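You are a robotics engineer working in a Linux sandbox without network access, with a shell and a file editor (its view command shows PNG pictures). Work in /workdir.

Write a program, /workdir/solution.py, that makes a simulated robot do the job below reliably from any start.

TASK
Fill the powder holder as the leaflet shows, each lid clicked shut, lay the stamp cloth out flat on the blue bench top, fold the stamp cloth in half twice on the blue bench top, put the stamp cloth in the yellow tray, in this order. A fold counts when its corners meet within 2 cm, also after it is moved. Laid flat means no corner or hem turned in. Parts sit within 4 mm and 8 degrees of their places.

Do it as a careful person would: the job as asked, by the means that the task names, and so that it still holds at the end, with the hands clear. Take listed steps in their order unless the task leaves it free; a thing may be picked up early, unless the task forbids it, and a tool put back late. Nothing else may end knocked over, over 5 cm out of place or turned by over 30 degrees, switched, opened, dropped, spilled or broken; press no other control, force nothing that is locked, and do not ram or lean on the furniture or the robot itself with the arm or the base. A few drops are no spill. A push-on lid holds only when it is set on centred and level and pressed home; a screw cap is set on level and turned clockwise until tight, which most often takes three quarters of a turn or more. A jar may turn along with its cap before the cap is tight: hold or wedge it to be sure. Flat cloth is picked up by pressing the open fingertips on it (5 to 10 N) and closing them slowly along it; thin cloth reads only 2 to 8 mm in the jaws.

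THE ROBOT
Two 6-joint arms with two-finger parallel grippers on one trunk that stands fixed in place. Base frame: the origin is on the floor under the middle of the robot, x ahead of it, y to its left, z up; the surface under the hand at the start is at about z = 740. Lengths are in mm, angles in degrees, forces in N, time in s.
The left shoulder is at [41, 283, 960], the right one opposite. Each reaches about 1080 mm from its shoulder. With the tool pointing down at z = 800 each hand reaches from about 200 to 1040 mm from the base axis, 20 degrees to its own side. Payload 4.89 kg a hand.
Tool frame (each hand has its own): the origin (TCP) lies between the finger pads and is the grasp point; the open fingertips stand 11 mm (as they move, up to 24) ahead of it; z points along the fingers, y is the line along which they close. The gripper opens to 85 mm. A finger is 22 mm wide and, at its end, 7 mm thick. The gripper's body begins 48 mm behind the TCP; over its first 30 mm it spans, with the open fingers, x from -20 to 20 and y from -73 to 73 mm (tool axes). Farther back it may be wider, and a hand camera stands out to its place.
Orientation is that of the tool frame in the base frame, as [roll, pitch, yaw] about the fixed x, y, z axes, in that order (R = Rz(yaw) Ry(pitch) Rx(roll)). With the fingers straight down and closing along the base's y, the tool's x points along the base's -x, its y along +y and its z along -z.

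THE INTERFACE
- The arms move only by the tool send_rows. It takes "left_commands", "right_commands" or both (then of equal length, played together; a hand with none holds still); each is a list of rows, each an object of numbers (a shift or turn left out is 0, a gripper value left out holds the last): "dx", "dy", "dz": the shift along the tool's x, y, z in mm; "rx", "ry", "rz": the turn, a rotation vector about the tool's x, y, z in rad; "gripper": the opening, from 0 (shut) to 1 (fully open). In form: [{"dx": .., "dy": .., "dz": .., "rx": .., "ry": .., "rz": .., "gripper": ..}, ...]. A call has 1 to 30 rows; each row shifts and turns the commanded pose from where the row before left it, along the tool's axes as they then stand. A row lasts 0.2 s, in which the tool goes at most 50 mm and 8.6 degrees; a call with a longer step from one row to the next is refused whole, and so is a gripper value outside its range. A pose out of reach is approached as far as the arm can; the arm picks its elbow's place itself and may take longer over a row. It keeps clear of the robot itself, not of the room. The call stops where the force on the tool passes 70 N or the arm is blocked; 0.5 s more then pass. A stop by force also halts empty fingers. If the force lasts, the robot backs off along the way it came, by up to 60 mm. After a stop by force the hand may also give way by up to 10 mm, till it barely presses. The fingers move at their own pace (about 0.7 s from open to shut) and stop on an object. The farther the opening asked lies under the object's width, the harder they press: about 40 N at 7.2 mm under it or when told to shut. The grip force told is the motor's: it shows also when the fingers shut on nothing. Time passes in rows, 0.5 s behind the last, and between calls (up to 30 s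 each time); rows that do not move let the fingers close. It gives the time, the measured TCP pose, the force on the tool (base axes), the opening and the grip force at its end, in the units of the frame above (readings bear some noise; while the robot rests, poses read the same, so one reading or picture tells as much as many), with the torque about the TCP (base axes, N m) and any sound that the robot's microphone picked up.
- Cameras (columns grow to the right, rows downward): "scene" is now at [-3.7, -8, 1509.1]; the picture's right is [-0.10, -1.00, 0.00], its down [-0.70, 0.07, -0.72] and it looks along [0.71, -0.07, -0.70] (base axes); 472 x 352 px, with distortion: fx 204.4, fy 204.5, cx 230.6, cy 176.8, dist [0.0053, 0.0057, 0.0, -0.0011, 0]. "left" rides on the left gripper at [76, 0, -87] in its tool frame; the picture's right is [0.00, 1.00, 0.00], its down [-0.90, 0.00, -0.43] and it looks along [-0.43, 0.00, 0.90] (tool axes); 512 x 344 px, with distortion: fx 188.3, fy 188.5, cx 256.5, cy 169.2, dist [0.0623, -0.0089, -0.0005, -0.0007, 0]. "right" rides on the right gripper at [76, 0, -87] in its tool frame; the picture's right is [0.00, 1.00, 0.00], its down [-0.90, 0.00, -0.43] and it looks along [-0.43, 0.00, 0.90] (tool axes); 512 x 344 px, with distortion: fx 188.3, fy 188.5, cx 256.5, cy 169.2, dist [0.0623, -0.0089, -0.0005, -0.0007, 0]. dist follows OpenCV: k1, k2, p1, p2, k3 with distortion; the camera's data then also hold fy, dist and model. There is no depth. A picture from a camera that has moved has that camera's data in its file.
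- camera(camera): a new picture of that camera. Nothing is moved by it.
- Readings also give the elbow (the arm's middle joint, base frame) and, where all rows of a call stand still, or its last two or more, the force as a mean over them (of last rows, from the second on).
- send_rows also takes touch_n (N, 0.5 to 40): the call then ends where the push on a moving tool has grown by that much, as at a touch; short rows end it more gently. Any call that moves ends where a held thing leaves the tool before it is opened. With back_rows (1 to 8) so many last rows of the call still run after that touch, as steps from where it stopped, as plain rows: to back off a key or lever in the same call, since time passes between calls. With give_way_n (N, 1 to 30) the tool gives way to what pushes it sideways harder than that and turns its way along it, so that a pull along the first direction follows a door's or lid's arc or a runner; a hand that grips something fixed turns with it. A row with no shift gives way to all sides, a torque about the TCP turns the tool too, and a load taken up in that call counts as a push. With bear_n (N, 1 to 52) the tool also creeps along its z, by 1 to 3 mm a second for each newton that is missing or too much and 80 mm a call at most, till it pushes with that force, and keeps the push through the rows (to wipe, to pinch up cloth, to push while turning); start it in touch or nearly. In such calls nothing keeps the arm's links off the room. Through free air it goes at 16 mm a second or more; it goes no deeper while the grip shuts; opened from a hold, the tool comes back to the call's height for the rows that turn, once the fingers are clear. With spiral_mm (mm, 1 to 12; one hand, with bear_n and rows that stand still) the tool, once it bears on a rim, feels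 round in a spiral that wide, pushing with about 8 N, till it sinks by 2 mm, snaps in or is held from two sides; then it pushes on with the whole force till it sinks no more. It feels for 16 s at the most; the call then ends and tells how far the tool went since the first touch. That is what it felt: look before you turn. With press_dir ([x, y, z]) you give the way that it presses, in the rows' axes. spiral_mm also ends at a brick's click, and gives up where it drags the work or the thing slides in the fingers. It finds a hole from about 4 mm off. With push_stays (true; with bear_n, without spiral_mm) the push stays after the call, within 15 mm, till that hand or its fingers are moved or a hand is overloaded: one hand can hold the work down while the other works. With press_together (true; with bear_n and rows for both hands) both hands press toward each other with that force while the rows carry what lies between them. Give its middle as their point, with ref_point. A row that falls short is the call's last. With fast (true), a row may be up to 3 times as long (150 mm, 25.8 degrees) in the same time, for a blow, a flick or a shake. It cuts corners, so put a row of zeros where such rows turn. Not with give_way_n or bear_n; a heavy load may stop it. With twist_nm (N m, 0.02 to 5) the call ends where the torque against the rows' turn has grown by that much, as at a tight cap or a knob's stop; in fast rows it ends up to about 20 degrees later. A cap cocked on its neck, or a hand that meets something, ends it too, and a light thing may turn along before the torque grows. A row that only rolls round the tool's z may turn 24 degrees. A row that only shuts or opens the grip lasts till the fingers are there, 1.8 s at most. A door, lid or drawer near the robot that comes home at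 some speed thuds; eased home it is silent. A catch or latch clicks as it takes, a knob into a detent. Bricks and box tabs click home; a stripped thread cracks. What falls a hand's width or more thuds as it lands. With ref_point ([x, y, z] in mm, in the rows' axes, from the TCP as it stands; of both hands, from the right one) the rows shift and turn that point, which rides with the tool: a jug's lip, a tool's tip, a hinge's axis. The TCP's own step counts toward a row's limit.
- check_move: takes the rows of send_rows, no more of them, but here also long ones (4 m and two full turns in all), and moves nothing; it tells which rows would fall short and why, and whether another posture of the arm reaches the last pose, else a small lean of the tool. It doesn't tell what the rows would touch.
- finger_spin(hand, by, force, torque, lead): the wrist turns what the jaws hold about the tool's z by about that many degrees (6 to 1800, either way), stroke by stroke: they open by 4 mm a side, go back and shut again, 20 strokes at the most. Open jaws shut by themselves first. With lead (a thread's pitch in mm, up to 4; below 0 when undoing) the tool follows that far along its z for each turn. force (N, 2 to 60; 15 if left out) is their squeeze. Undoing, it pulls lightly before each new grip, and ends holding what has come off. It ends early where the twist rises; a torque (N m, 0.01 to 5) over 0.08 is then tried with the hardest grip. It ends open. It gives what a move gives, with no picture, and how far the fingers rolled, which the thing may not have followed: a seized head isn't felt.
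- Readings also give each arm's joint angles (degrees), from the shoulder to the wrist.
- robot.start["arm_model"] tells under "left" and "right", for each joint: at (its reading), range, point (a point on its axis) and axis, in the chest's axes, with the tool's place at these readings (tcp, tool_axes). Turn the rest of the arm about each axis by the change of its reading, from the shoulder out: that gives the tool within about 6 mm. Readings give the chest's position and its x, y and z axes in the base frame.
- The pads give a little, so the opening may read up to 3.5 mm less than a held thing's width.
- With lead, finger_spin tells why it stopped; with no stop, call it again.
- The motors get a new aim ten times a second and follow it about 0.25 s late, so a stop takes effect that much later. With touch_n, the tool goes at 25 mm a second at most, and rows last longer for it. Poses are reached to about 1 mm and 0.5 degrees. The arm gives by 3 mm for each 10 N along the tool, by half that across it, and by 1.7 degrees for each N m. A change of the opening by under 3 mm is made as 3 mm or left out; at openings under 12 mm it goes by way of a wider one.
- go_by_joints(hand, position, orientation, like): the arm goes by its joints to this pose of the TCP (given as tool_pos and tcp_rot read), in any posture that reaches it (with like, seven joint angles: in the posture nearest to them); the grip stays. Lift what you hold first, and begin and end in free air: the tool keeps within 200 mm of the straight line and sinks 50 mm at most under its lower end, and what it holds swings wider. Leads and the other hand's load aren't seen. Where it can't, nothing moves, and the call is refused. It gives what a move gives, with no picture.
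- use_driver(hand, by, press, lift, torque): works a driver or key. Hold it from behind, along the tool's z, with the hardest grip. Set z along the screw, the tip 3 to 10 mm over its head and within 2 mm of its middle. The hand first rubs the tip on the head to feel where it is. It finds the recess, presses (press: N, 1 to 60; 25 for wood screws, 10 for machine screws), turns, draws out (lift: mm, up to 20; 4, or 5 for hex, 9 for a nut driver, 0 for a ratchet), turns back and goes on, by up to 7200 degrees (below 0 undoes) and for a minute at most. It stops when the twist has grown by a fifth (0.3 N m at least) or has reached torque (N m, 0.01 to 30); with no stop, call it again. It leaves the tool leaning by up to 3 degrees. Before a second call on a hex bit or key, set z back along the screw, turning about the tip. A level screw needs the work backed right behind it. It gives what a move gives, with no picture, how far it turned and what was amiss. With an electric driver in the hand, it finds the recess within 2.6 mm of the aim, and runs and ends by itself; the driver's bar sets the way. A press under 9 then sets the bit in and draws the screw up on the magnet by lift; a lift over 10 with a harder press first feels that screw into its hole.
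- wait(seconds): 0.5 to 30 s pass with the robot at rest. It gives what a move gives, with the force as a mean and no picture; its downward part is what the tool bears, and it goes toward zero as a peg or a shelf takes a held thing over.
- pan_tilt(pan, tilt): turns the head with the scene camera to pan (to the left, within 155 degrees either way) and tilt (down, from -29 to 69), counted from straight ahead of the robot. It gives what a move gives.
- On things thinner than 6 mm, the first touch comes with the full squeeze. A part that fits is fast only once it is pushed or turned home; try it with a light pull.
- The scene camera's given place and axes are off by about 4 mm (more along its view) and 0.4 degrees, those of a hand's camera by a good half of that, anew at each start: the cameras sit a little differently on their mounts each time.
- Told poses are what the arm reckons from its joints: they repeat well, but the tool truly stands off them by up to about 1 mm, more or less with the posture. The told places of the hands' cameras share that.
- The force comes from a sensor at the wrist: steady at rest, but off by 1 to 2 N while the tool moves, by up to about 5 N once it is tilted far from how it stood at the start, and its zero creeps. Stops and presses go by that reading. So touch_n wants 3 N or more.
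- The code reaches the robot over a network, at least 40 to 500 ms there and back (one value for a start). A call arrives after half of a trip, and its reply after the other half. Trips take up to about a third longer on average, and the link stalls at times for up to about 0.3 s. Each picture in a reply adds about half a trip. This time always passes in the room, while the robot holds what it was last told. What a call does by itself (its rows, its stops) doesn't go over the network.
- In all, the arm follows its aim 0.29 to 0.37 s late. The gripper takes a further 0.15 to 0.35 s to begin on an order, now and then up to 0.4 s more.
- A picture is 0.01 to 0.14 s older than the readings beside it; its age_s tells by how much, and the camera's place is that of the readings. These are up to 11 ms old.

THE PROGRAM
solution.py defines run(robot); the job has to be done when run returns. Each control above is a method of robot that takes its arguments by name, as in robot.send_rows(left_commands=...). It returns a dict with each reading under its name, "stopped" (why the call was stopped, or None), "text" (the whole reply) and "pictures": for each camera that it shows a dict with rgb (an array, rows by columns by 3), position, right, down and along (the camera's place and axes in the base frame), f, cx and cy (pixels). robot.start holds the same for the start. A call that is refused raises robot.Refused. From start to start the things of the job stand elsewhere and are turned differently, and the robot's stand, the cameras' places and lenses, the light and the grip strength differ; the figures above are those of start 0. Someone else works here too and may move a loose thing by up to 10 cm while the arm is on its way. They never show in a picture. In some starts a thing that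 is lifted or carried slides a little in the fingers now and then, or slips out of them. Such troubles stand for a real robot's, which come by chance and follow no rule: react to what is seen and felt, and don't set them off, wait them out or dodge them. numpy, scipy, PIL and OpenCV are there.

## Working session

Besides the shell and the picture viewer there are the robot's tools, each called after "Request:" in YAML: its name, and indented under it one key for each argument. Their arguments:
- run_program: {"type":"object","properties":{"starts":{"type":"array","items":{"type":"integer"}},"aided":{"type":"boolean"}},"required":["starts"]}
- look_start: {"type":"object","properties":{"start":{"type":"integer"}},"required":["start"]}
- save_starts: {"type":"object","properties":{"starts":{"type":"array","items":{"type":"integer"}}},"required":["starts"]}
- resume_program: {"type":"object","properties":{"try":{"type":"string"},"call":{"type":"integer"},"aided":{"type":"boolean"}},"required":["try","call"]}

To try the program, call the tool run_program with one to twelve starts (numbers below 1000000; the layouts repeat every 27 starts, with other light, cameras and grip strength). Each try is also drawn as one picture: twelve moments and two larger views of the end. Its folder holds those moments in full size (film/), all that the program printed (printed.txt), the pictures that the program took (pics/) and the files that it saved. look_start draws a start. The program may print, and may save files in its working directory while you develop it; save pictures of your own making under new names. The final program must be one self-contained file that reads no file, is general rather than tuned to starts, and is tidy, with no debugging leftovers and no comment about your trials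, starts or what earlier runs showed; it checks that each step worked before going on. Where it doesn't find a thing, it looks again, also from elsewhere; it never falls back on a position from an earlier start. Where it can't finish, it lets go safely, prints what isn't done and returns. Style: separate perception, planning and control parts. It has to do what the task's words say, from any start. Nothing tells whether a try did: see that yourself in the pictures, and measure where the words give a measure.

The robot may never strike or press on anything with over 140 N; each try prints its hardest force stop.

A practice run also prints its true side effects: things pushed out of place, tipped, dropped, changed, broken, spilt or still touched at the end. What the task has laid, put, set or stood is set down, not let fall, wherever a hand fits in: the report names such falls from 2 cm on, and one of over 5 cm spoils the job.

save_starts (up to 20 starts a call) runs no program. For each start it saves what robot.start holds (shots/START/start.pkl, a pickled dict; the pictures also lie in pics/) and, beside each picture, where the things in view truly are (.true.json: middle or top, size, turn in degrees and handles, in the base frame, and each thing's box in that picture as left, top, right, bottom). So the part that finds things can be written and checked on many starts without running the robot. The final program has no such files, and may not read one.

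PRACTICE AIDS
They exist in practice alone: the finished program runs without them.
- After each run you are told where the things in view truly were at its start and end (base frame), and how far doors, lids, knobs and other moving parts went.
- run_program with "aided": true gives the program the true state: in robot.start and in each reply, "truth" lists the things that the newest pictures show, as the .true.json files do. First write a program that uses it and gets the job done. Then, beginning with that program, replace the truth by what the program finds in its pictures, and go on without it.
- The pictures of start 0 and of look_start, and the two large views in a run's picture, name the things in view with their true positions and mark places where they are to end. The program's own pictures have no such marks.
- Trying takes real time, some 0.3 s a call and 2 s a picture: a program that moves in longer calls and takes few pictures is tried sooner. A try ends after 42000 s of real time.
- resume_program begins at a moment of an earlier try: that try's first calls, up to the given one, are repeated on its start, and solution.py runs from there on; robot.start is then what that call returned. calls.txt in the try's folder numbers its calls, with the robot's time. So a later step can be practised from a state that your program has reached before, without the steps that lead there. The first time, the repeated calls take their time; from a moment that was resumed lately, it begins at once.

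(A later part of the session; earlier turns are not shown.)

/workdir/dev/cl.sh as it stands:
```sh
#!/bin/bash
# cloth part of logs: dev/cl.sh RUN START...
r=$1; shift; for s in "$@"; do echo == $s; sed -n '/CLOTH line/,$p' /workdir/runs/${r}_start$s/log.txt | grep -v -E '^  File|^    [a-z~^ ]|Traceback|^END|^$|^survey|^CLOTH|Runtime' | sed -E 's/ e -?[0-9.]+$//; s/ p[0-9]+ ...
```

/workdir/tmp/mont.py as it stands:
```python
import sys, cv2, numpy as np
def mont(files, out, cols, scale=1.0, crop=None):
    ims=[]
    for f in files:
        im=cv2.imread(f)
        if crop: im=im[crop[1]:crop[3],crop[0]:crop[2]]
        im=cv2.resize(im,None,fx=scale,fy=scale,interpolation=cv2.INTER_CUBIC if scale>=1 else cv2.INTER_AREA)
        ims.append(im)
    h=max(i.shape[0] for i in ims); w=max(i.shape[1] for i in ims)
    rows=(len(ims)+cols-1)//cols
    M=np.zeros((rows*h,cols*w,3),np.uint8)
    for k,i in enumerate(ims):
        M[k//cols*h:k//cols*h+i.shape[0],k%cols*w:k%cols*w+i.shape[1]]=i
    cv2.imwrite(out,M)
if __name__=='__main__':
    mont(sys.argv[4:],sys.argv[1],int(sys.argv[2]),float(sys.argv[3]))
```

```bash
cd /workdir && for s in 652 653; do dev/cl.sh 024 $s | cut -c1-210; done
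```

```text
== 652
L00 t582 0.344 [225,45,215,220] g36 | [[134,-119,1],[209,-151,1],[217,-294,13],[13,-228,37]] o0.35 h44 d [81,143,215,166,194,213]
  pinch ('heap',[[201,-142],[201,-279]],[[-17,20],[140,0]])
  trail [2.3,2.3] 
L01 t624 0.941 [285,232,293,244] g22 | [[9,173,1],[232,133,1],[249,-118,3],[7,-119,1]] o0.95 h22 d [226,251,242,292,377,337]
  gaps [5.3,22.1,3.4,8.3]
SMOOTH 3.6
L02 t670 0.963 [292,244,289,240] g19 | [[27,197,1],[261,169,1],[268,-94,1],[28,-93,1]] o0.96 h14 d [235,263,240,290,377,350]
LAY_BY_HEM
L03 t687 0.964 [286,240,291,243] g8 | [[-17,196,-10],[223,189,1],[222,-95,1],[-21,-94,-1]] o0.99 h12 d [240,284,243,290,376,373]
  take 65 [1.6,2.1] [-1,8]
  trail [1.6,2.1] 
L04 t721 0.993 [293,246,295,244] g5 | [[245,160,7],[1,142,12],[16,-147,3],[261,-132,1]] o1 h12 d [244,289,245,292,383,377]
  gaps [3.3,4.5,3.6,4.2]
SMOOTH 3.6
L05 t765 0.996 [293,246,296,244] g4 | [[226,179,7],[-18,160,12],[-2,-129,4],[243,-113,1]] o1 h12 d [244,289,245,292,383,377]
  shove [29,0] 0
L06 t779 0.983 [297,243,290,241] g5 | [[252,179,7],[8,158,12],[23,-125,3],[268,-115,1]] o0.99 h12 d [244,283,245,294,380,377]
  gaps [2.6,2.8,3.3,5.3]
SMOOTH 3.6
L07 t822 0.996 [294,246,296,243] g4 | [[232,199,7],[-13,178,13],[7,-111,3],[251,-94,1]] o1 h13 d [245,289,244,293,383,379]
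  shove [23,0] 0
L08 t836 0.983 [297,243,291,241] g5 | [[251,199,7],[7,176,12],[25,-107,3],[269,-95,1]] o0.99 h12 d [245,283,244,294,380,377]
  gaps [2.3,2.2,4.7,4.7]
SMOOTH 3.6
L09 t880 0.994 [294,246,295,243] g4 | [[225,223,7],[-19,198,13],[4,-89,3],[248,-70,1]] o1 h13 d [245,288,244,293,382,378]
  shove [29,0] 0
L10 t894 0.976 [297,242,290,240] g5 | [[251,223,7],[8,196,15],[28,-85,3],[272,-70,1]] o1 h15 d [244,281,244,293,380,375]
  gaps [2.9,2.6,4.7,5.4]
SMOOTH 3.6
L11 t938 0.995 [294,245,295,243] g4 | [[219,253,7],[-26,224,10],[4,-64,3],[248,-40,1]] o1 h10 d [246,289,245,294,383,380]
  shove [34,0] 0
L12 t952 0.976 [297,242,290,239] g5 | [[249,252,7],[7,218,17],[33,-61,3],[276,-40,1]] o0.99 h17 d [244,280,243,293,380,373]
  gaps [3.4,3.2,4.4,5.5]
SMOOTH 3.6
L13 t996 0.813 [296,198,293,201] g4 | [[185,326,7],[-32,312,-47],[-15,25,-43],[195,31,1]] o0.87 h7 d [224,287,214,295,364,364]
  shove [45,0] 0
L14 t1010 0.984 [297,244,290,242] g5 | [[228,326,7],[-18,312,10],[-10,27,2],[235,31,1]] o1 h10 d [246,285,245,295,382,378]
  shove [27,0] 0
L15 t1024 0.984 [297,244,291,241] g5 | [[254,325,7],[8,312,11],[15,27,3],[260,31,1]] o1 h11 d [246,285,245,294,382,377]
  gaps [2,1.3,4.9,4.9]
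SMOOTH 3.6
L16 t1064 0.995 [294,246,296,243] g4 | [[238,342,7],[-9,331,10],[1,39,3],[246,49,1]] o1 h10 d [247,292,245,293,384,380]
  shove [18,0] 0
L17 t1078 0.979 [297,242,291,241] g6 | [[252,341,7],[7,328,11],[15,43,3],[260,48,1]] o1 h11 d [245,285,245,293,380,377]
  gaps [3.4,1.4,4.7,5.8]
SMOOTH 3.6
L18 t1118 0.995 [294,246,296,242] g4 | [[234,361,7],[-12,348,10],[0,56,3],[245,67,1]] o1 h10 d [246,292,245,294,384,380]
  shove [21,0] 0
L19 t1132 0.979 [296,242,291,241] g5 | [[251,360,7],[6,345,11],[16,60,3],[261,67,1]] o0.99 h11 d [245,285,245,293,381,377]
  gaps [3.2,1.7,4.6,5]
SMOOTH 3.6
L20 t1172 0.989 [295,245,294,241] g4 | [[251,361,7],[4,348,10],[16,58,3],[261,67,1]] o1 h10 d [247,290,245,294,383,380]
FOLD
L21 t1192 0.987 [294,243,297,240] g6 | [[225,211,7],[-20,210,6],[-22,-82,-3],[224,-83,1]] o0.99 h7 d [245,292,246,294,383,381]
  take 65 [1.6,2.1] [-1,6]
  end [208,194,10,0,1.6] [209,-64,10,0,1.6]
== 653
L00 t476 0.322 [212,140,69,204] g48 | [[160,-41,3],[222,-78,1],[201,-237,12],[34,-133,1]] o0.34 h60 d [72,160,197,156,200,195]
  pinch ('heap',[[220,-66],[186,-221]],[[-6,0],[132,0]])
  trail [6.1,2.9] [2.4,2.9]
L01 t524 0.829 [294,220,260,221] g33 | [[40,161,1],[232,154,1],[252,-108,15],[20,-104,1]] o0.84 h19 d [192,263,232,265,342,333]
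LAY_BY_HEM
L02 t540 0.894 [293,241,253,244] g36 | [[-21,150,-6],[188,162,1],[223,-113,4],[-21,-103,-1]] o0.91 h15 d [209,277,244,253,358,337]
  take 65 [1.9,1.9] [1,-4]
  trail [1.9,1.6] 
L03 t575 0.936 [265,246,289,246] g15 | [[301,146,4],[67,163,2],[56,-129,1],[303,-120,3]] o0.95 h15 d [234,292,247,266,368,368]
  pinch ('hem',[[287,-87],[68,-94]],[[-15,20],[3,20]])
  trail [2.9,2.4] 
L04 t620 0.902 [265,245,271,244] g10 | [[1,110,1],[18,-124,3],[283,-109,1],[272,102,2]] o0.9 h24 d [234,265,211,271,357,339]
LAY_BY_HEM
L05 t637 0.928 [265,243,288,246] g10 | [[-19,111,-5],[-21,-124,1],[269,-128,3],[254,84,2]] o0.92 h18 d [235,290,212,274,374,344]
  take 65 [1.6,1.9] [-1,-1]
  trail [1.6,1.9] 
L06 t673 0.998 [295,246,294,247] g6 | [[297,132,1],[310,-107,8],[19,-128,3],[1,111,1]] o1 h11 d [239,291,239,296,380,378]
  gaps [3.2,5.3,6.2,4.6]
SMOOTH 3.6
L07 t714 1.006 [297,246,294,247] g4 | [[309,122,1],[323,-121,8],[30,-142,2],[12,101,1]] o1 h9 d [243,293,243,297,384,382]
FOLD
L08 t730 1.001 [296,246,295,248] g9 | [[278,106,1],[278,-138,8],[-14,-140,-8],[-17,100,-7]] o1 h8 d [244,292,240,295,381,379]
  take 65 [1.6,1.6] [-1,-2]
  end [262,86,9,0,1.6] [262,-124,10,0,1.6]
L09 t755 0.506 [249,146,250,147] g5 | [[287,104,1],[280,-140,8],[274,-140,8],[273,103,14]] o0.51 h14 d [244,6,243,19,244,243]
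FOLD
  shove [-238,-98] 90
L10 t773 0.501 [246,149,248,144] g6 | [[-21,91,-6],[221,79,8],[221,74,8],[-24,76,10]] o0.52 h13 d [242,5,245,22,243,245]
  take 65 [2.4,2.4] [4,2]
  end [200,58,10,-21,2.9] [187,-40,9,-21,2.4]
L11 t798 0.260 [148,121,156,127] g5 | [[225,72,14],[232,77,6],[231,71,7],[228,61,6]] o0.27 h26 d [11,6,10,13,9,16]
STOW
  shove [-131,3] 3
L12 t822 0.259 [149,120,155,128] g5 | [[91,82,13],[98,87,6],[98,82,7],[95,72,6]] o0.27 h27 d [11,5,10,12,9,15]
  entry 101 len 104 124 [11,-0,0] [11,-0,28]
  take 65 [12] [-3]
   hang [[-2,66],[-27,54],[37,0],[68,-60]] [-85,-110,-173,-172] 2.4
   laid [[75,82],[108,54],[205,-65],[177,-13]] [-10,-2,-13,21] 2.4
  end [255,-493,16,-29,2.4]
L13 t857 0.335 [190,106,283,140] g47 | [[156,-435,5],[180,-397,13],[280,-281,1],[232,-316,36]] o0.35 h53 d [45,153,68,144,197,98]
  pinch ('corner',[[223,-347]],[[-15,0]])
  trail [44,5.1] 
   ! 893.5 stopped in row 4 (right hand): the held thing left the tool; the commanded pose is now the measured one []
L14 t902 0.301 [192,77,260,171] g70 | [[210,-115,7],[252,-93,20],[363,-56,1],[321,-75,73]] o0.29 h73 d [49,118,85,135,164,88]
  pinch ('heap',[[309,-84],[226,-195]],[[-45,30],[34,0]])
   ! 935.6 stopped in row 10 (right hand): the held thing left the tool; the commanded pose is now the measured one []
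  trail [6.4,1.3] [6.1,0]
L15 t950 0.414 [264,74,266,170] g23 | [[133,-27,5],[86,-22,10],[211,200,9],[231,173,26]] o0.4 h44 d [47,254,37,223,240,243]
LAY_BY_HEM
L16 t972 0.411 [272,68,267,165] g25 | [[23,-51,4],[-21,-68,10],[-21,187,2],[10,173,20]] o0.41 h27 d [47,255,38,224,242,243]
  take 65 [1.9,1.9] [4,-3]
  trail [1.6,1.9] 
L17 t1010 0.878 [243,221,302,252] g29 | [[69,-135,1],[306,-118,6],[312,143,24],[104,143,11]] o0.86 h30 d [237,261,208,280,369,330]
  pinch ('heap',[[107,127],[87,-117]],[[-43,0],[40,0]])
  trail [1.9,1.9] 
L18 t1053 0.728 [257,195,268,208] g10 | [[228,-116,24],[46,-78,6],[85,157,7],[242,160,16]] o0.73 h27 d [186,238,157,276,308,308]
LAY_BY_HEM
L19 t1072 0.733 [265,184,267,217] g21 | [[151,-53,29],[-23,-78,1],[-22,157,2],[134,187,16]] o0.74 h30 d [178,235,159,240,273,308]
  take 65 [2.9,1.6] [3,-4]
  trail [2.4,1.6] 
```

```bash
cd /workdir && for s in 642 643 644 645 646 648 649 651; do dev/cl.sh 024 $s | grep -E "^==|STOW|entry|hang|laid|take 65 \[[0-9.]+\] |DONE|TROUBLE|!" | cut -c1-150;  dev/cl.sh 024 $s | grep -E "^L" | tail -2; done; python3 tmp/sm.py 024
```

```text
== 642
STOW
  entry 83 len 129 151 [-7,-0,0] [-7,0,18]
  take 65 [4] [-3]
   hang [[8,55],[4,54],[19,67],[15,53]] [-132,-129,-124,-130] 4
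   laid [[124,56],[121,60],[121,66],[123,57]] [-8,-10,-7,-6] 4
DONE
L18 t827 0.262 [148,129,151,125] g6 | [[121,72,5],[120,76,3],[123,72,7],[124,66,6]] o0.26 h24 d [4,6,6,6,2,11]
L19 t859 0.249 [146,123,151,121] g7 | [[142,-367,8],[137,-370,6],[132,-370,10],[141,-368,10]] o0.27 h28 d [6,6,9,2,10,6]
== 643
STOW
  entry 101 len 102 123 [11,-0,0] [11,-0,28]
  take 65 [4.4] [1]
   hang [[-27,71],[6,71],[3,58],[-25,62]] [-99,-96,-107,-104] 4
   laid [[92,77],[95,71],[100,65],[97,70]] [-10,-6,-5,-8] 4
DONE
L10 t829 0.254 [147,123,153,123] g4 | [[98,84,1],[92,81,7],[97,77,7],[98,80,3]] o0.26 h25 d [9,6,5,4,9,7]
L11 t863 0.250 [145,120,156,123] g8 | [[89,-398,5],[94,-396,9],[99,-388,10],[94,-391,7]] o0.26 h32 d [6,9,6,8,15,5]
== 644
STOW
  entry 4 len 103 124 [-86,0,30] [-86,-0,28]
  take 65 [3.9] [4]
   hang [[-19,47],[14,56],[7,47],[-4,46]] [-112,-101,-109,-113] 3.9
   laid [[95,78],[98,70],[102,65],[100,71]] [-10,0,-9,-10] 3.9
DONE
L11 t918 0.257 [149,125,153,124] g5 | [[97,89,2],[94,83,13],[97,80,4],[99,81,2]] o0.26 h26 d [12,9,3,8,9,12]
L12 t949 0.246 [152,120,145,122] g6 | [[354,-351,6],[355,-359,16],[361,-362,7],[359,-358,6]] o0.27 h28 d [12,11,4,8,13,10]
== 645
STOW
  entry 12 len 126 148 [-78,-0,15] [-78,-0,28]
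  take 65 [3.5] [0]
   hang [[10,53],[2,39],[-1,40],[-1,55]] [-116,-122,-144,-136] 3.1
   laid [[112,57],[116,46],[136,44],[128,59]] [-12,-11,-11,-14] 3.5
DONE
L09 t692 0.255 [149,126,149,123] g4 | [[111,66,3],[116,53,5],[124,61,3],[121,70,1]] o0.27 h31 d [14,11,9,10,13,18]
L10 t725 0.244 [147,119,149,121] g11 | [[304,-291,7],[310,-301,8],[330,-299,8],[319,-286,5]] o0.27 h33 d [11,20,17,15,27,17]
== 646
STOW
  entry 90 len 129 151 [0,-0,0] [0,-0,18]
  take 65 [4.3] [2]
   hang [[2,61],[5,52],[-10,50],[-13,53]] [-125,-129,-130,-127] 3.9
   laid [[122,63],[123,58],[122,55],[119,57]] [-5,-4,-10,-11] 3.9
DONE
L10 t642 0.258 [148,127,150,124] g5 | [[118,74,7],[123,69,10],[119,71,2],[120,69,1]] o0.27 h19 d [7,9,2,8,5,9]
L11 t674 0.244 [145,124,149,116] g4 | [[142,-301,11],[147,-298,12],[150,-299,6],[148,-301,5]] o0.27 h19 d [5,6,3,8,9,7]
== 648
STOW
  entry -5 len 100 122 [-95,0,30] [-95,0,28]
  take 65 [6] [0]
   hang [[-19,52],[10,46],[4,44],[-9,48]] [-108,-99,-108,-111] 4
   laid [[90,79],[95,69],[99,69],[96,73]] [-11,-6,-8,-10] 4
DONE
L12 t750 0.252 [150,120,150,123] g3 | [[97,86,1],[90,85,5],[95,83,4],[95,85,3]] o0.26 h18 d [8,5,2,3,4,5]
L13 t783 0.239 [148,122,141,119] g6 | [[352,-356,6],[356,-366,10],[360,-366,7],[358,-361,7]] o0.27 h22 d [11,5,5,7,12,6]
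== 649
STOW
  entry -24 len 128 149 [-114,-0,0] [-114,-0,28]
  take 65 [4.1] [1]
   hang [[18,64],[13,50],[-5,51],[-11,56]] [-120,-129,-136,-129] 3.7
   laid [[121,63],[125,55],[128,52],[123,55]] [-8,-7,-8,-13] 3.7
DONE
L09 t698 0.256 [148,126,147,126] g4 | [[119,74,7],[121,68,7],[124,72,5],[120,76,1]] o0.26 h21 d [6,5,6,6,5,10]
L10 t737 0.249 [150,117,147,126] g9 | [[269,-425,10],[269,-433,11],[271,-438,10],[267,-432,5]] o0.27 h24 d [8,5,8,8,13,6]
== 651
STOW
  entry 86 len 101 122 [-4,-0,0] [-4,0,28]
  take 65 [4.2] [1]
   hang [[-14,74],[28,70],[-2,66],[-13,63]] [-98,-93,-106,-107] 3.4
   laid [[91,77],[97,71],[100,71],[99,71]] [-12,1,-5,-11] 3.4
DONE
L10 t697 0.252 [150,121,151,122] g3 | [[98,85,1],[92,84,14],[100,81,8],[98,84,3]] o0.26 h17 d [14,10,6,2,8,12]
L11 t728 0.240 [148,122,140,120] g6 | [[115,-394,5],[120,-390,18],[121,-385,12],[121,-387,6]] o0.26 h21 d [14,7,6,9,12,12]
stage 0

stage 1
642 L03 h3.6 [245,247]->[245,247] z [3,7,1,1]->[3,6,1,1] mv [0,1,0,0] [296,244,296,245] g4
642 L12 h3.6 [245,246]->[244,247] z [1,4,1,1]->[1,4,1,1] mv [1,0,1,1] [296,246,295,246] g5
643 L04 h3.6 [243,245]->[243,246] z [2,3,9,8]->[2,3,8,8] mv [0,0,1,0] [294,243,298,245] g5
644 L04 h3.6 [242,244]->[243,244] z [2,2,1,1]->[2,2,1,1] mv [33,35,33,34] [294,245,299,245] g7
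645 L03 h3.6 [234,247]->[234,247] z [5,1,1,1]->[5,1,1,1] mv [0,0,0,0] [290,243,295,246] g10
646 L04 h3.6 [239,245]->[242,246] z [3,10,5,1]->[3,8,5,1] mv [0,7,1,0] [293,245,295,244] g6
647 L03 h3.6 [245,246]->[245,246] z [3,3,1,1]->[3,3,1,1] mv [0,0,0,0] [294,244,297,246] g4
648 L06 h3.6 [243,246]->[245,246] z [5,5,1,1]->[4,6,1,1] mv [11,16,13,14] [297,245,296,246] g4
649 L03 h3.6 [244,247]->[245,247] z [4,14,1,3]->[4,12,1,3] mv [1,3,0,0] [293,244,295,247] g5
650 L08 h3.6 [244,246]->[245,246] z [3,1,1,1]->[3,1,1,1] mv [0,1,0,0] [291,244,297,244] g5
651 L04 h3.6 [233,247]->[240,247] z [2,8,4,1]->[2,6,3,1] mv [0,10,1,1] [298,245,295,245] g4
652 L01 h3.6 [227,242]->[236,240] z [1,1,3,1]->[1,1,1,1] mv [30,46,31,33] [292,244,289,240] g19
652 L04 h3.6 [245,245]->[245,246] z [7,12,3,1]->[7,12,4,1] mv [27,26,25,26] [293,246,296,244] g4
652 L06 h3.6 [245,245]->[245,246] z [7,12,3,1]->[7,13,3,1] mv [28,29,21,27] [294,246,296,243] g4
652 L08 h3.6 [244,245]->[245,245] z [7,12,3,1]->[7,13,3,1] mv [35,34,28,33] [294,246,295,243] g4
652 L10 h3.6 [244,245]->[245,247] z [7,15,3,1]->[7,10,3,1] mv [44,44,32,38] [294,245,295,243] g4
652 L12 h3.6 [244,245]->[215,224] z [7,17,3,1]->[7,-47,-43,1] mv [98,102,98,108] [296,198,293,201] g4
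652 L15 h3.6 [245,246]->[245,247] z [7,11,3,1]->[7,10,3,1] mv [23,25,18,23] [294,246,296,243] g4
652 L17 h3.6 [245,245]->[245,246] z [7,11,3,1]->[7,10,3,1] mv [27,28,20,24] [294,246,296,242] g4
652 L19 h3.6 [245,245]->[245,247] z [7,11,3,1]->[7,10,3,1] mv [1,4,2,0] [295,245,294,241] g4
653 L06 h3.6 [239,240]->[244,244] z [1,8,3,1]->[1,8,2,1] mv [16,19,18,15] [297,246,294,247] g4
stage 2
```

```bash
cd /workdir && python3 tmp/folds.py 024; R=runs/024_start; python3 tmp/mont.py tmp/a.png 4 1.0 ${R}645/top_09.png ${R}645/top_10.png ${R}650/top_15.png ${R}650/top_16.png ${R}647/top_09.png ${R}647/top_10.png ${R}653/top_12.png ${R}653/top_13.png ${R}646/top_10.png ${R}646/top_11.png ${R}643/top_10.png ${R}643/top_11.png; cat tmp/folds.py
```

```text
fold 1
024 642 [295, 244] w 293 294 z0 [  3 -11] [2 1] D(x,out,z) [[8, -9, -1], [8, -12, 10]] farmove [[1, -5], [-8, -6]] [12. 18.]
024 642 [295, 248] w 291 296 z0 [-2  0] [1 4] D(x,out,z) [[-5, -2, 2], [-4, 1, 2]] farmove [[1, 0], [1, 0]] [6. 5.]
024 643 [297, 244] w 245 244 z0 [9 8] [3 2] D(x,out,z) [[-7, 2, 0], [-4, 1, 2]] farmove [[0, 0], [0, 0]] [7. 5.]
024 644 [297, 247] w 244 242 z0 [ 1 -7] [2 2] D(x,out,z) [[-5, -1, 11], [-9, 1, 1]] farmove [[2, 1], [0, 0]] [12.  9.]
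024 645 [291, 244] w 296 292 z0 [ 0 -2] [5 1] D(x,out,z) [[-14, 0, 7], [-10, 4, 5]] farmove [[3, -2], [1, 1]] [16. 12.]
024 646 [295, 245] w 288 295 z0 [ 8 -1] [3 1] D(x,out,z) [[-4, 2, 2], [7, -4, 5]] farmove [[-1, -1], [2, -1]] [5. 9.]
024 647 [295, 243] w 295 295 z0 [ -2 -11] [3 1] D(x,out,z) [[-4, -1, 2], [3, -4, 7]] farmove [[-1, -2], [3, -2]] [5. 9.]
024 648 [298, 244] w 246 245 z0 [1 1] [6 4] D(x,out,z) [[-1, 2, 2], [-1, -3, 1]] farmove [[1, 0], [7, 0]] [3. 3.]
024 649 [294, 243] w 293 294 z0 [10 -1] [4 3] D(x,out,z) [[-4, -2, 2], [-4, 4, 5]] farmove [[0, 0], [1, 0]] [5. 8.]
024 650 [293, 243] w 294 295 z0 [-5  1] [3 1] D(x,out,z) [[-16, -1, 5], [-8, 0, 11]] farmove [[4, -1], [0, 0]] [17. 14.]
024 651 [297, 245] w 246 240 z0 [3 1] [6 2] D(x,out,z) [[-2, 6, 7], [0, 0, 2]] farmove [[4, 0], [1, 0]] [9. 2.]
024 653 [296, 246] w 240 244 z0 [-7 -8] [1 8] D(x,out,z) [[-14, -1, 13], [-6, 0, 0]] farmove [[9, -2], [2, -2]] [19.  6.]
fold 2
024 642 [289, 125] side 1.0 [[2.0, 3.0, 1.0], [2.0, 15.0, 8.0], [4.0, 10.0, 9.0]] max 17.0 [151, 124, 150, 131] 11 [250,51,13,-11,3.2] [244,-23,11,-10,2.8]
024 642 [294, 123] side 1.0 [[1.0, -5.0, 2.0], [3.0, -10.0, 3.0], [2.0, -5.0, 4.0]] max 11.0 [152, 126, 150, 128] 5 [251,52,11,-10,2.4] [243,-24,8,-11,2.4]
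024 643 [246, 147] side 1.0 [[0.0, -4.0, 2.0], [-1.0, -7.0, 6.0], [-6.0, -2.0, 6.0]] max 9.0 [148, 123, 153, 123] 5 [201,64,10,-21,2.9] [195,-35,9,-21,2.4]
024 644 [246, 146] side 1.0 [[2.0, -8.0, 0.0], [0.0, -9.0, 2.0], [-4.0, -6.0, 11.0]] max 13.0 [152, 125, 151, 124] 5 [200,65,10,-21,2.8] [194,-35,10,-21,2.3]
024 645 [292, 121] side 1.0 [[3.0, -10.0, 2.0], [-5.0, -18.0, 4.0], [-9.0, -5.0, 2.0]] max 19.0 [147, 122, 149, 127] 6 [239,54,9,-11,2.8] [234,-21,10,-11,2.8]
024 646 [291, 122] side 1.0 [[-1.0, 2.0, 1.0], [3.0, 0.0, 9.0], [-2.0, 5.0, 7.0]] max 9.0 [150, 128, 152, 123] 6 [253,53,11,-10,2.7] [246,-24,9,-10,2.3]
024 647 [289, 122] side 1.0 [[-3.0, 2.0, 1.0], [-4.0, -5.0, 7.0], [-5.0, -1.0, 8.0]] max 9.0 [148, 126, 149, 126] 5 [246,51,10,-11,2.3] [238,-24,8,-10,2.3]
024 648 [247, 147] side 1.0 [[-3.0, -1.0, 2.0], [-2.0, -4.0, 4.0], [-6.0, -2.0, 5.0]] max 8.0 [150, 121, 149, 122] 3 [200,67,10,-21,2.4] [200,-34,10,-20,2.4]
024 649 [290, 121] side 1.0 [[4.0, -4.0, 4.0], [1.0, -8.0, 6.0], [-1.0, -1.0, 6.0]] max 10.0 [149, 126, 149, 126] 5 [248,51,10,-11,2.4] [241,-25,8,-10,2.4]
024 650 [292, 123] side 1.0 [[1.0, -7.0, 7.0], [-10.0, -20.0, 5.0], [-10.0, -3.0, 5.0]] max 23.0 [147, 119, 149, 130] 4 [237,50,9,-11,2.4] [234,-26,11,-11,2.8]
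024 651 [245, 146] side 1.0 [[0.0, -1.0, 2.0], [2.0, -4.0, 8.0], [-5.0, -1.0, 13.0]] max 14.0 [149, 123, 151, 122] 4 [201,61,11,-21,2.7] [195,-39,9,-20,2.3]
024 653 [246, 149] side 1.0 [[-1.0, -6.0, 1.0], [-4.0, -16.0, 0.0], [-7.0, -5.0, 8.0]] max 16.0 [148, 121, 156, 127] 5 [200,58,10,-21,2.9] [187,-40,9,-21,2.4]
import re, sys, glob, json, numpy as np
def looks(path):
    ev=[]
    for l in open(path):
        m=re.match(r'L(\d+) p\d+ t\d+ ([\d.]+) (\[.*?\]) g(\d+) \| (\[\[.*?\]\]) open ([\d.]+) top (\d+)',l)
        if m: ev.append(('L',int(m[1]),float(m[2]),json.loads(m[3]),int(m[4]),np.array(json.loads(m[5])),float(m[6]),int(m[7])))
        elif l.startswith('FOLD'): ev.append(('FOLD',))
        elif l.startswith('  end'): ev.append(('end',l.strip()))
        elif l.startswith('  take'): ev.append(('take',l.strip()))
    return ev
if __name__=='__main__':
  for which in (1,2):
    print('fold',which)
    for p in sorted(sum([glob.glob(f'runs/{r}_start*/log.txt') for r in sys.argv[1:]],[])):
        ev=looks(p)
        for i,e in enumerate(ev):
            if e[0]=='take' and i+2<len(ev) and ev[i+1][0]=='end' and ev[i+1][1].count('[')==2 and ev[i+2][0]=='L':
                b,a=ev[i-1],ev[i+2]
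                if (b[2]>0.8)!=(which==1): continue
                q0,q1=b[5],a[5]
                near=np.argsort(q0[:,0])[:2]; far=np.argsort(q0[:,0])[2:]
                if which==1:
                    near=near[np.argsort(-q0[near,1])]; far=far[np.argsort(-q0[far,1])]
                    d=q1[near]-q1[far]; d[1,1]*=-1
                    print(p[5:17].replace('_start',' '),b[3][0:2], 'w',q0[near[0],1]-q0[near[1],1],q0[far[0],1]-q0[far[1],1],'z0',q0[near,2],q0[far,2],'D(x,out,z)',d.tolist(),'farmove',(q1[far]-q0[far])[:,:2].tolist(), np.linalg.norm(d,axis=1).round())
                else:
                    near=near[np.argsort(-q0[near,2])]; far=far[np.argsort(q0[far,2])]
                    s=np.sign(q0[near,1].mean()-30)
                    m=q1[far[0]]; d=(q1[[far[1],*near]]-m)*[1,s,1]
                    print(p[5:17].replace('_start',' '),b[3][0:2],'side',s,d.tolist(),'max',max(np.linalg.norm(u-v) for u in q1 for v in q1).round(), a[3],a[4], ev[i+1][1].replace(', ',',')[4:])
```

View /workdir/tmp/a.png

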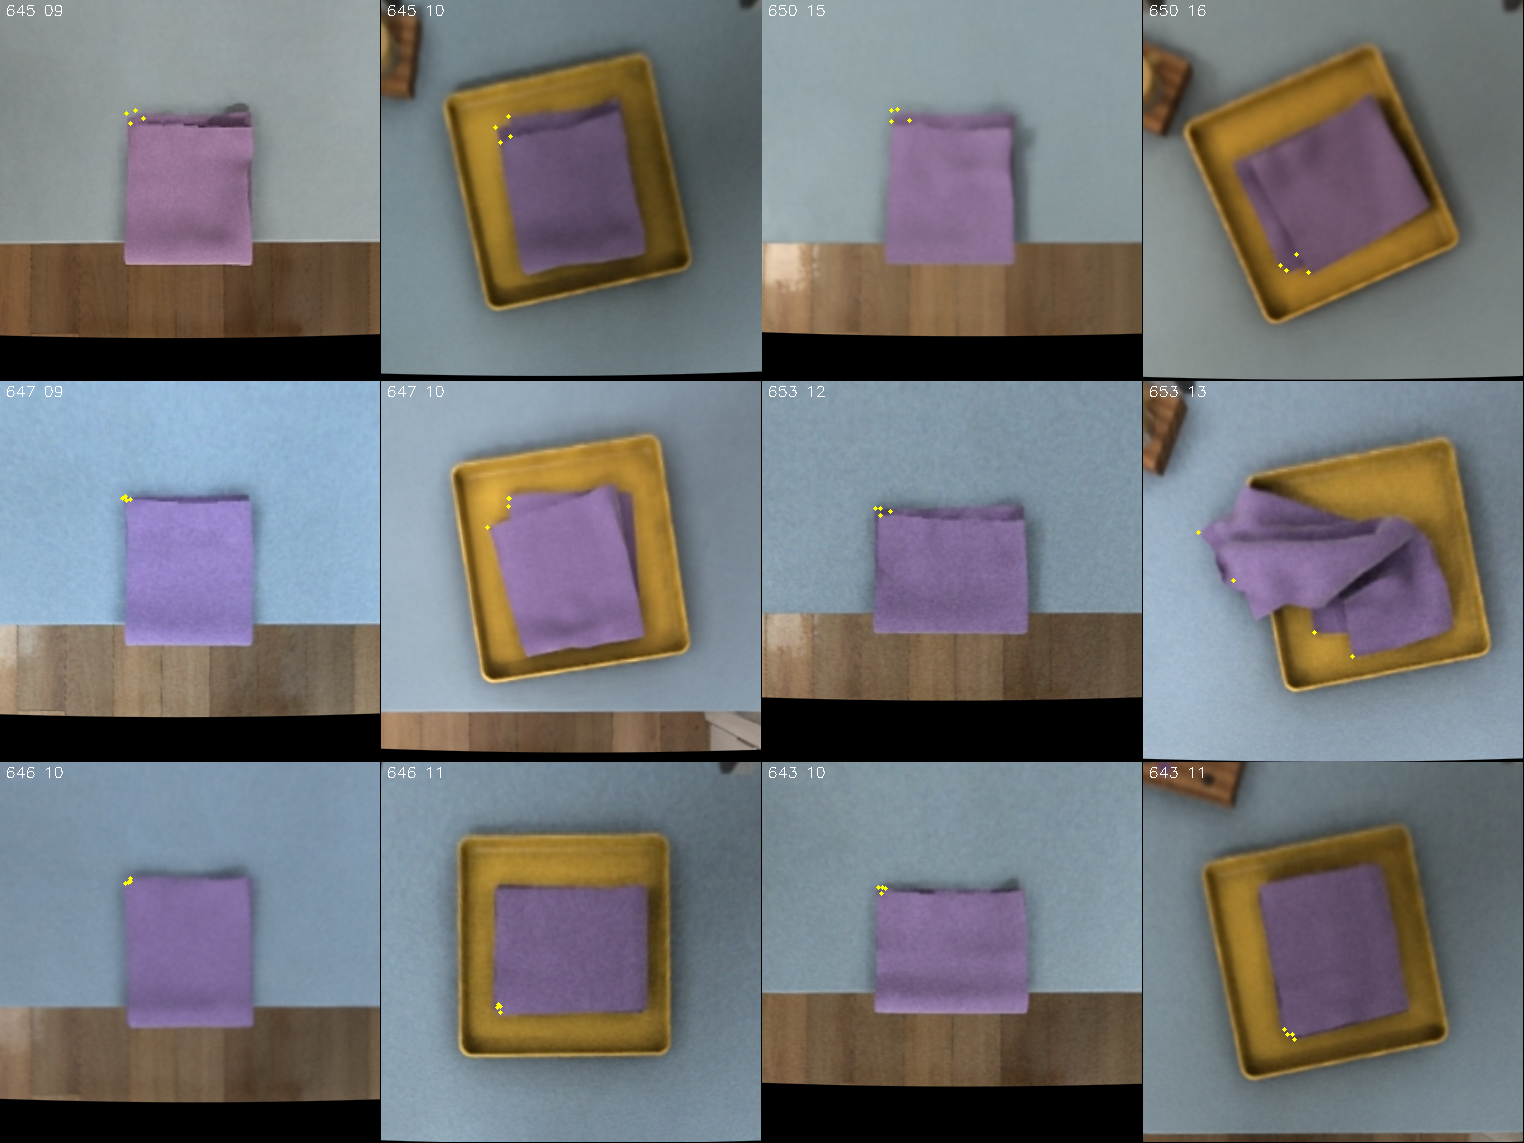

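```bash
cd /workdir && cat src/e_body.py src/b_view.py src/d1_space.py; for r in 016 017 018 019 020 024; do echo $r $(ls runs/${r}_start*/pic_*.pkl 2>/dev/null | wc -l); done
```

```text
# ======================================================================================
# Control: the arms.
# ======================================================================================

def other(hand):
    return HANDS[hand == 'left']


class Trouble(Exception):
    """A step that did not go as planned."""


class Body:
    """Moves the hands along poses of the base frame, and takes their pictures."""

    def __init__(self, robot):
        self.robot = robot
        self.state = robot.start
        self.cast = dict.fromkeys(HANDS)
        self.mount = {}
        self.heard = ''

    def pose(self, hand):
        axes = Rotation.from_euler('xyz', self.state[hand + '_tcp_rot'], degrees=True).as_matrix()
        return unwound(hand, pose_from(self.state[hand + '_tool_pos'], axes))

    def width(self, hand):
        return self.state[hand + '_width']

    def force(self, hand):
        return np.array(self.state[hand + '_contact_force'])

    def look(self, hand):
        view = View(self.robot.camera(camera=hand)['pictures'][hand], self.cast[hand], self.mount.get(hand))
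        self.cast[hand] = view.cast
        return view

    def send(self, rows, **options):
        """Plays rows for one or both hands; tells whether they ran to their end."""
        for k in range(0, len(next(iter(rows.values()))), 30):
            try:
                self.state = self.robot.send_rows(**{h + '_commands': r[k:k + 30] for h, r in rows.items()}, **options)
            except self.robot.Refused as refusal:
                raise Trouble('the robot refused a move') from refusal
            self.heard += str(self.state.get('heard') or '')
            if self.state['stopped'] or 'out of reach' in self.state['text']:
                return False
        return True

    def go(self, paths, grip=None, step=45.0, swing=8.0, **options):
        """Takes each hand through its poses, the hands keeping time; tells whether they arrived."""
        tracks = {h: np.vstack([self.pose(h), unwound(h, np.atleast_2d(p))]) for h, p in paths.items()}
        legs = [np.diff(track, axis=0) for track in tracks.values()]
        lengths = [np.maximum(np.linalg.norm(leg[:, :3], axis=1) / step, np.linalg.norm(leg[:, 3:], axis=1) / swing)
                   for leg in legs]
        counts = np.ceil(np.max(lengths, 0)).astype(int).clip(1)
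        rows = {}
        for hand, track in tracks.items():
            poses = np.vstack([track[0]] + [np.linspace(a, b, n + 1)[1:] for a, b, n in zip(track, track[1:], counts)])
            axes = axes_of(poses)
            shifts = np.einsum('nji,nj->ni', axes[:-1], np.diff(poses[:, :3], axis=0))
            turns = Rotation.from_matrix(axes[:-1].transpose(0, 2, 1) @ axes[1:]).as_rotvec()
            rows[hand] = [dict(zip(('dx', 'dy', 'dz', 'rx', 'ry', 'rz'), row))
                          for row in np.hstack([shifts, turns]).tolist()]
            if grip is not None:
                rows[hand][0]['gripper'] = grip / OPEN
        if swing > 8.5 or step > 49:
            options['fast'] = True
        return self.send(rows, **options)

    def grip(self, hands, *openings, before=0, **options):
        """Sets the fingers to the openings in turn, after `before` rows at rest."""
        rows = [{'dz': 0.0}] * before + [{'gripper': opening / OPEN} for opening in openings] + [{'dz': 0.0}]
        return self.send({hand: rows for hand in hands}, **options)

    def bear_down(self, hand, force, **options):
        """Presses straight down with that force, from a touch."""
        down = axes_of(self.pose(hand)).T @ -UP
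        return self.send({hand: [{'dz': 0.0}] * 8}, bear_n=force, press_dir=down.tolist(), **options)

    def travel(self, goals, blocks, grip=None, height=TRAVEL_Z, load=()):
        """Takes the hands to their goals, together where there is room for that, else in turn."""
        routes = {hand: route(hand, self.pose(hand), goal, max(self.width(hand), grip or 0), blocks, height, load)
                  for hand, goal in goals.items()}
        if any(poses is None for poses in routes.values()):
            raise Trouble('there is no free way for the hand')
        for stages in ([HANDS], [HANDS[:1], HANDS[1:]], [HANDS[1:], HANDS[:1]]):
            now = {hand: self.pose(hand) for hand in HANDS}
            least = min(15, hands_apart(*now.values()) - 1)
            for stage in stages:
                ways = {h: traced(routes[h]) if h in stage and h in routes else now[h][None] for h in HANDS}
                if hands_apart(*ways.values(), opening=60).min() < least:
                    break
                now = {hand: ways[hand][-1] for hand in HANDS}
            else:
                for paths in ({h: routes[h][1:] for h in stage if h in routes} for stage in stages):
                    if paths and not self.go(paths, grip, *((36, 8) if load else (60, 18))):
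                        raise Trouble('the hand was stopped on its way')
                return
        raise Trouble("the hands are in each other's way")

    def parked(self, hand):
        """A pose out of the other hand's way."""
        return np.array([*PARKED[hand], np.clip(self.pose(hand)[3], -120, 120), 0, 0])

    def go_alone(self, hand, goal, blocks, grip=None, height=TRAVEL_Z):
        """Takes one hand to its goal and the other out of its way."""
        self.travel({hand: goal, other(hand): self.parked(other(hand))}, blocks, grip, height)

    def clear_hands(self):
        """Sets down whatever the hands hold, lets go of it and lifts them off the bench."""
        for hand in HANDS:
            pose, width = self.pose(hand), self.width(hand)
            if self.state[hand + '_grip_force'] > 10 and width > 1:
                self.go({hand: shifted(pose, dz=min(BENCH_Z + 24 - pose[2], -1))}, touch_n=4)
                self.grip([hand], min(width + 16, OPEN))
            pose = self.pose(hand)
            if pose[2] < SIGHT_Z - 5:
                self.go({hand: [drawn_in(hand, shifted(pose, dz=z)) for z in (15, SIGHT_Z + 10 - pose[2])]})


# ======================================================================================
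# Perception: pictures. A colour is (log red/green, log blue/green, log brightness), all
# counted from the bench's blue in the same picture, which takes out light and colour cast.
# ======================================================================================

BENCH_Z = 740.0
GREY = (0.14, -0.12)
COLOURS = {  # hue, the share of it that glare may leave, and the range of brightness
    'blue': ((0.0, 0.0), 1.0, (-9, 9)), 'white': (GREY, 1.0, (0.15, 9)), 'paper': (GREY, 1.0, (-0.15, 9)),
    'black': ((0.08, -0.05), 1.0, (-9, -0.6)), 'gold': ((0.3, -0.52), 0.65, (-0.2, 9)), 'teal': ((-0.62, -0.11), 0.55, (-9, 9)),
    'red': ((1.08, -0.14), 0.6, (-9, 9)), 'purple': ((0.29, 0.22), 1.0, (-9, 9)), 'violet': ((0.4, 0.38), 0.7, (-9, 9)),
    'brown': ((0.37, -0.31), 0.8, (-0.7, -0.2)), 'wood': ((0.48, -0.52), 0.8, (-9, 9)),
    'yellow': ((0.35, -1.0), 0.8, (-9, 9)), 'slate': ((0.25, -0.2), 0.0, (-9, -0.55))}
GRIPPER_OUTLINE = np.array([[0, 0.62], [0.4, 0.62], [0.46, 0.53], [0.32, 0.37], [0.32, 0.1],
                            [0.48, 0.1], [0.7, 0.33], [1.05, 0.48], [1.5, 0.78], [1.5, 1.1], [0, 1.1]])


def plan_grid(low, high, step):
    """Points of the bench's plane, as an array of rows (x) by columns (y)."""
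    return np.stack(np.meshgrid(np.arange(low[0], high[0], step), np.arange(low[1], high[1], step),
                                indexing='ij'), -1)


class View:
    """A hand camera's picture with the camera's place."""

    def __init__(self, picture, cast=None, mount=None):
        u, _, vt = np.linalg.svd(np.array([picture[k] for k in ('right', 'down', 'along')], float))
        self.told = np.array(picture['position'], float), u @ vt
        self.remount(np.zeros(6) if mount is None else mount)
        self.focal = np.array([picture['f'], picture.get('fy', picture['f'])])
        self.middle = np.array([picture['cx'], picture['cy']])
        self.lens = picture['dist']
        self.rgb = np.asarray(picture['rgb'], np.float32)
        self.clear = np.ones(self.rgb.shape[:2], np.float32)
        for mirror in (1, -1):
            cv2.fillPoly(self.clear, [np.int32(GRIPPER_OUTLINE * [mirror, 1] * self.focal + self.middle)], 0)
        logs = np.log(cv2.GaussianBlur(self.rgb, (0, 0), 0.6) + 6)
        colour = np.dstack([logs[..., 0] - logs[..., 1], logs[..., 2] - logs[..., 1], logs.mean(-1)])
        self.cast = self._commonest(colour) if cast is None else cast
        bench = (np.linalg.norm(colour[..., :2] - self.cast, axis=-1) < 0.06) & (self.clear > 0)
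        level = np.percentile(colour[..., 2][bench if bench.sum() > 500 else self.clear > 0], 60)
        self.colour = colour - np.float32([*self.cast, level])
        self.likenesses = {}

    def remount(self, mount):
        """Corrects the camera's told place by a shift (mm) and a turn (degrees) in its own axes."""
        origin, axes = self.told
        self.origin = origin + mount[:3] @ axes
        self.axes = Rotation.from_rotvec(mount[3:], degrees=True).as_matrix() @ axes

    def _commonest(self, colour):
        """The hue that covers most of the surface under the camera."""
        points = at_height(self.origin[:2] + plan_grid((0, -300), (300, 300), 4), BENCH_Z)
        hues = self.sample(colour, points)[self.sees(points)][:, :2]
        counts, first, second = np.histogram2d(*hues.T, bins=100, range=[[-1, 1], [-1, 1]])
        i, j = np.unravel_index(ndimage.gaussian_filter(counts, 1).argmax(), counts.shape)
        return np.median(hues[np.linalg.norm(hues - [first[i] + 0.01, second[j] + 0.01], axis=1) < 0.06], 0)

    def project(self, points):
        local = (np.asarray(points, float) - self.origin) @ self.axes.T
        x, y = np.moveaxis(local[..., :2] / np.maximum(local[..., 2:], 1e-3), -1, 0)
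        k1, k2, p1, p2, k3 = self.lens
        r2 = np.minimum(x * x + y * y, 3.5)
        gain = 1 + r2 * (k1 + r2 * (k2 + r2 * k3))
        bent = np.stack([x * gain + 2 * p1 * x * y + p2 * (r2 + 2 * x * x),
                         y * gain + 2 * p2 * x * y + p1 * (r2 + 2 * y * y)], -1)
        return np.where(r2[..., None] < 3.5, bent * self.focal + self.middle, -1e4)

    def sample(self, image, points):
        """The values of an image of this view's size at a two-dimensional array of points."""
        return cv2.remap(image, self.project(points).astype(np.float32), None, cv2.INTER_LINEAR)

    def sees(self, points):
        return self.sample(self.clear, points) > 0.99

    def likeness(self, name, width=0.12):
        """How much each pixel looks like the colour, from 0 to 1."""
        if (name, width) not in self.likenesses:
            hue, palest, brightness = COLOURS[name]
            wanted, seen, level = np.float32(hue) - np.float32(GREY), self.colour[..., :2] - GREY, self.colour[..., 2]
            share = np.clip(seen @ wanted / max(wanted @ wanted, 1e-6), palest, 1)
            miss = np.hypot(np.linalg.norm(seen - share[..., None] * wanted, axis=-1),
                            0.7 * (level - np.clip(level, *brightness)))
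            self.likenesses[name, width] = np.float32(1 / (1 + (miss / width) ** 4))
        return self.likenesses[name, width]


# ======================================================================================
# Planning: free space and routes.
# ======================================================================================

PARKED = {hand: np.array([570.0, 490.0 * SIDE[hand], 930.0]) for hand in HANDS}
TRAVEL_Z = 860.0


def hand_balls(hand, poses, opening, load=()):
    """Balls that cover the fingers, palm, camera, wrist and load at these poses: their centres and radii."""
    tip, half = tip_ahead(opening), opening / 2
    right_half = [(x, half + 3.5, tip - 4, 4.5) for x in (-7, 0, 7)] + [(x, half + 5, tip - 16, 6) for x in (-6, 6)]
    right_half += [(0, half + 9, tip - 32, 12), (0, half + 14, tip - 50, 16), (0, 40 + half / 3, -60, 21),
                   (0, 22, -68, 22), (76, 32, -94, 21)]
    balls = np.array(right_half + [(x, -y, z, r) for x, y, z, r in right_half] + [
        (76, 0, -94, 21), (46, 0, -112, 22), (0, 0, -112, 42), (0, 0, -158, 43), (0, 0, -200, 50), (0, 0, -242, 58),
        *load])
    poses = np.asarray(poses, float)
    centres = poses[..., None, :3] + balls[:, :3] @ np.swapaxes(axes_of(poses), -1, -2)
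    return np.concatenate([centres, arm_posture(hand, poses)[3][..., None, :]], -2), np.append(balls[:, 3], 60)


def clearance(hand, poses, opening, blocks, load=()):
    """How near the hand comes to the blocks, or its body to the bench, at each pose."""
    centres, radii = hand_balls(hand, poses, opening, load)
    distance = np.where(radii > 10, centres[..., 2] - BENCH_Z, np.inf)
    for block in blocks:
        distance = np.minimum(distance, block.distance(centres))
    return (distance - radii).min(-1)


def hands_apart(left, right, opening=OPEN):
    """How near the two hands come to each other at each pair of poses."""
    (a, a_radii), (b, b_radii) = hand_balls('left', left, opening), hand_balls('right', right, opening)
    distance = np.linalg.norm(a[..., :, None, :] - b[..., None, :, :], axis=-1)
    return (distance - a_radii[:, None] - b_radii).min((-1, -2))


def traced(poses, count=10):
    """Evenly spaced poses along each leg of a path."""
    return np.concatenate([np.linspace(a, b, count) for a, b in zip(poses, poses[1:])])


def drawn_in(hand, pose):
    """The pose, moved toward the shoulder as far as it takes for the arm to stretch there."""
    poses = pose + np.append(unit([60.0, 420.0 * SIDE[hand]] - pose[:2]), np.zeros(4)) * np.arange(0, 90, 3)[:, None]
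    return poses[(arm_posture(hand, poses)[0] < 809).argmax()]


def route(hand, start, goal, opening, blocks, height, load=()):
    """Six poses that lead from start to goal, as low as the height and the blocks allow; None if none are found."""
    goal = unwound(hand, goal)
    wanted = min(8.0, clearance(hand, goal, opening, blocks, load) - 1)
    for z in height + np.arange(0, 130, 14):
        up, over = (drawn_in(hand, shifted(pose, dz=max(z - pose[2], 0))) for pose in (start, goal))
        inward = np.append(unit(PARKED[hand][:2] * [0.1, 0.9] - (up + over)[:2] / 2), np.zeros(4))
        for pull, shares in itertools.product((0, 60, 130, 220, 330), ((0.33, 0.67), (0, 1), (0, 0), (1, 1))):
            vias = up + (over - up) * np.array([[0.33] * 3 + [shares[0]] * 3, [0.67] * 3 + [shares[1]] * 3]) + inward * pull
            poses = traced([up, *vias, over], 18)
            if within_reach(hand, poses, -3).all() and clearance(hand, poses, opening, blocks, load).min() > wanted:
                return np.array([start, up, *vias, over, goal])
    return None
016 744
017 894
018 864
019 911
020 660
024 861
```

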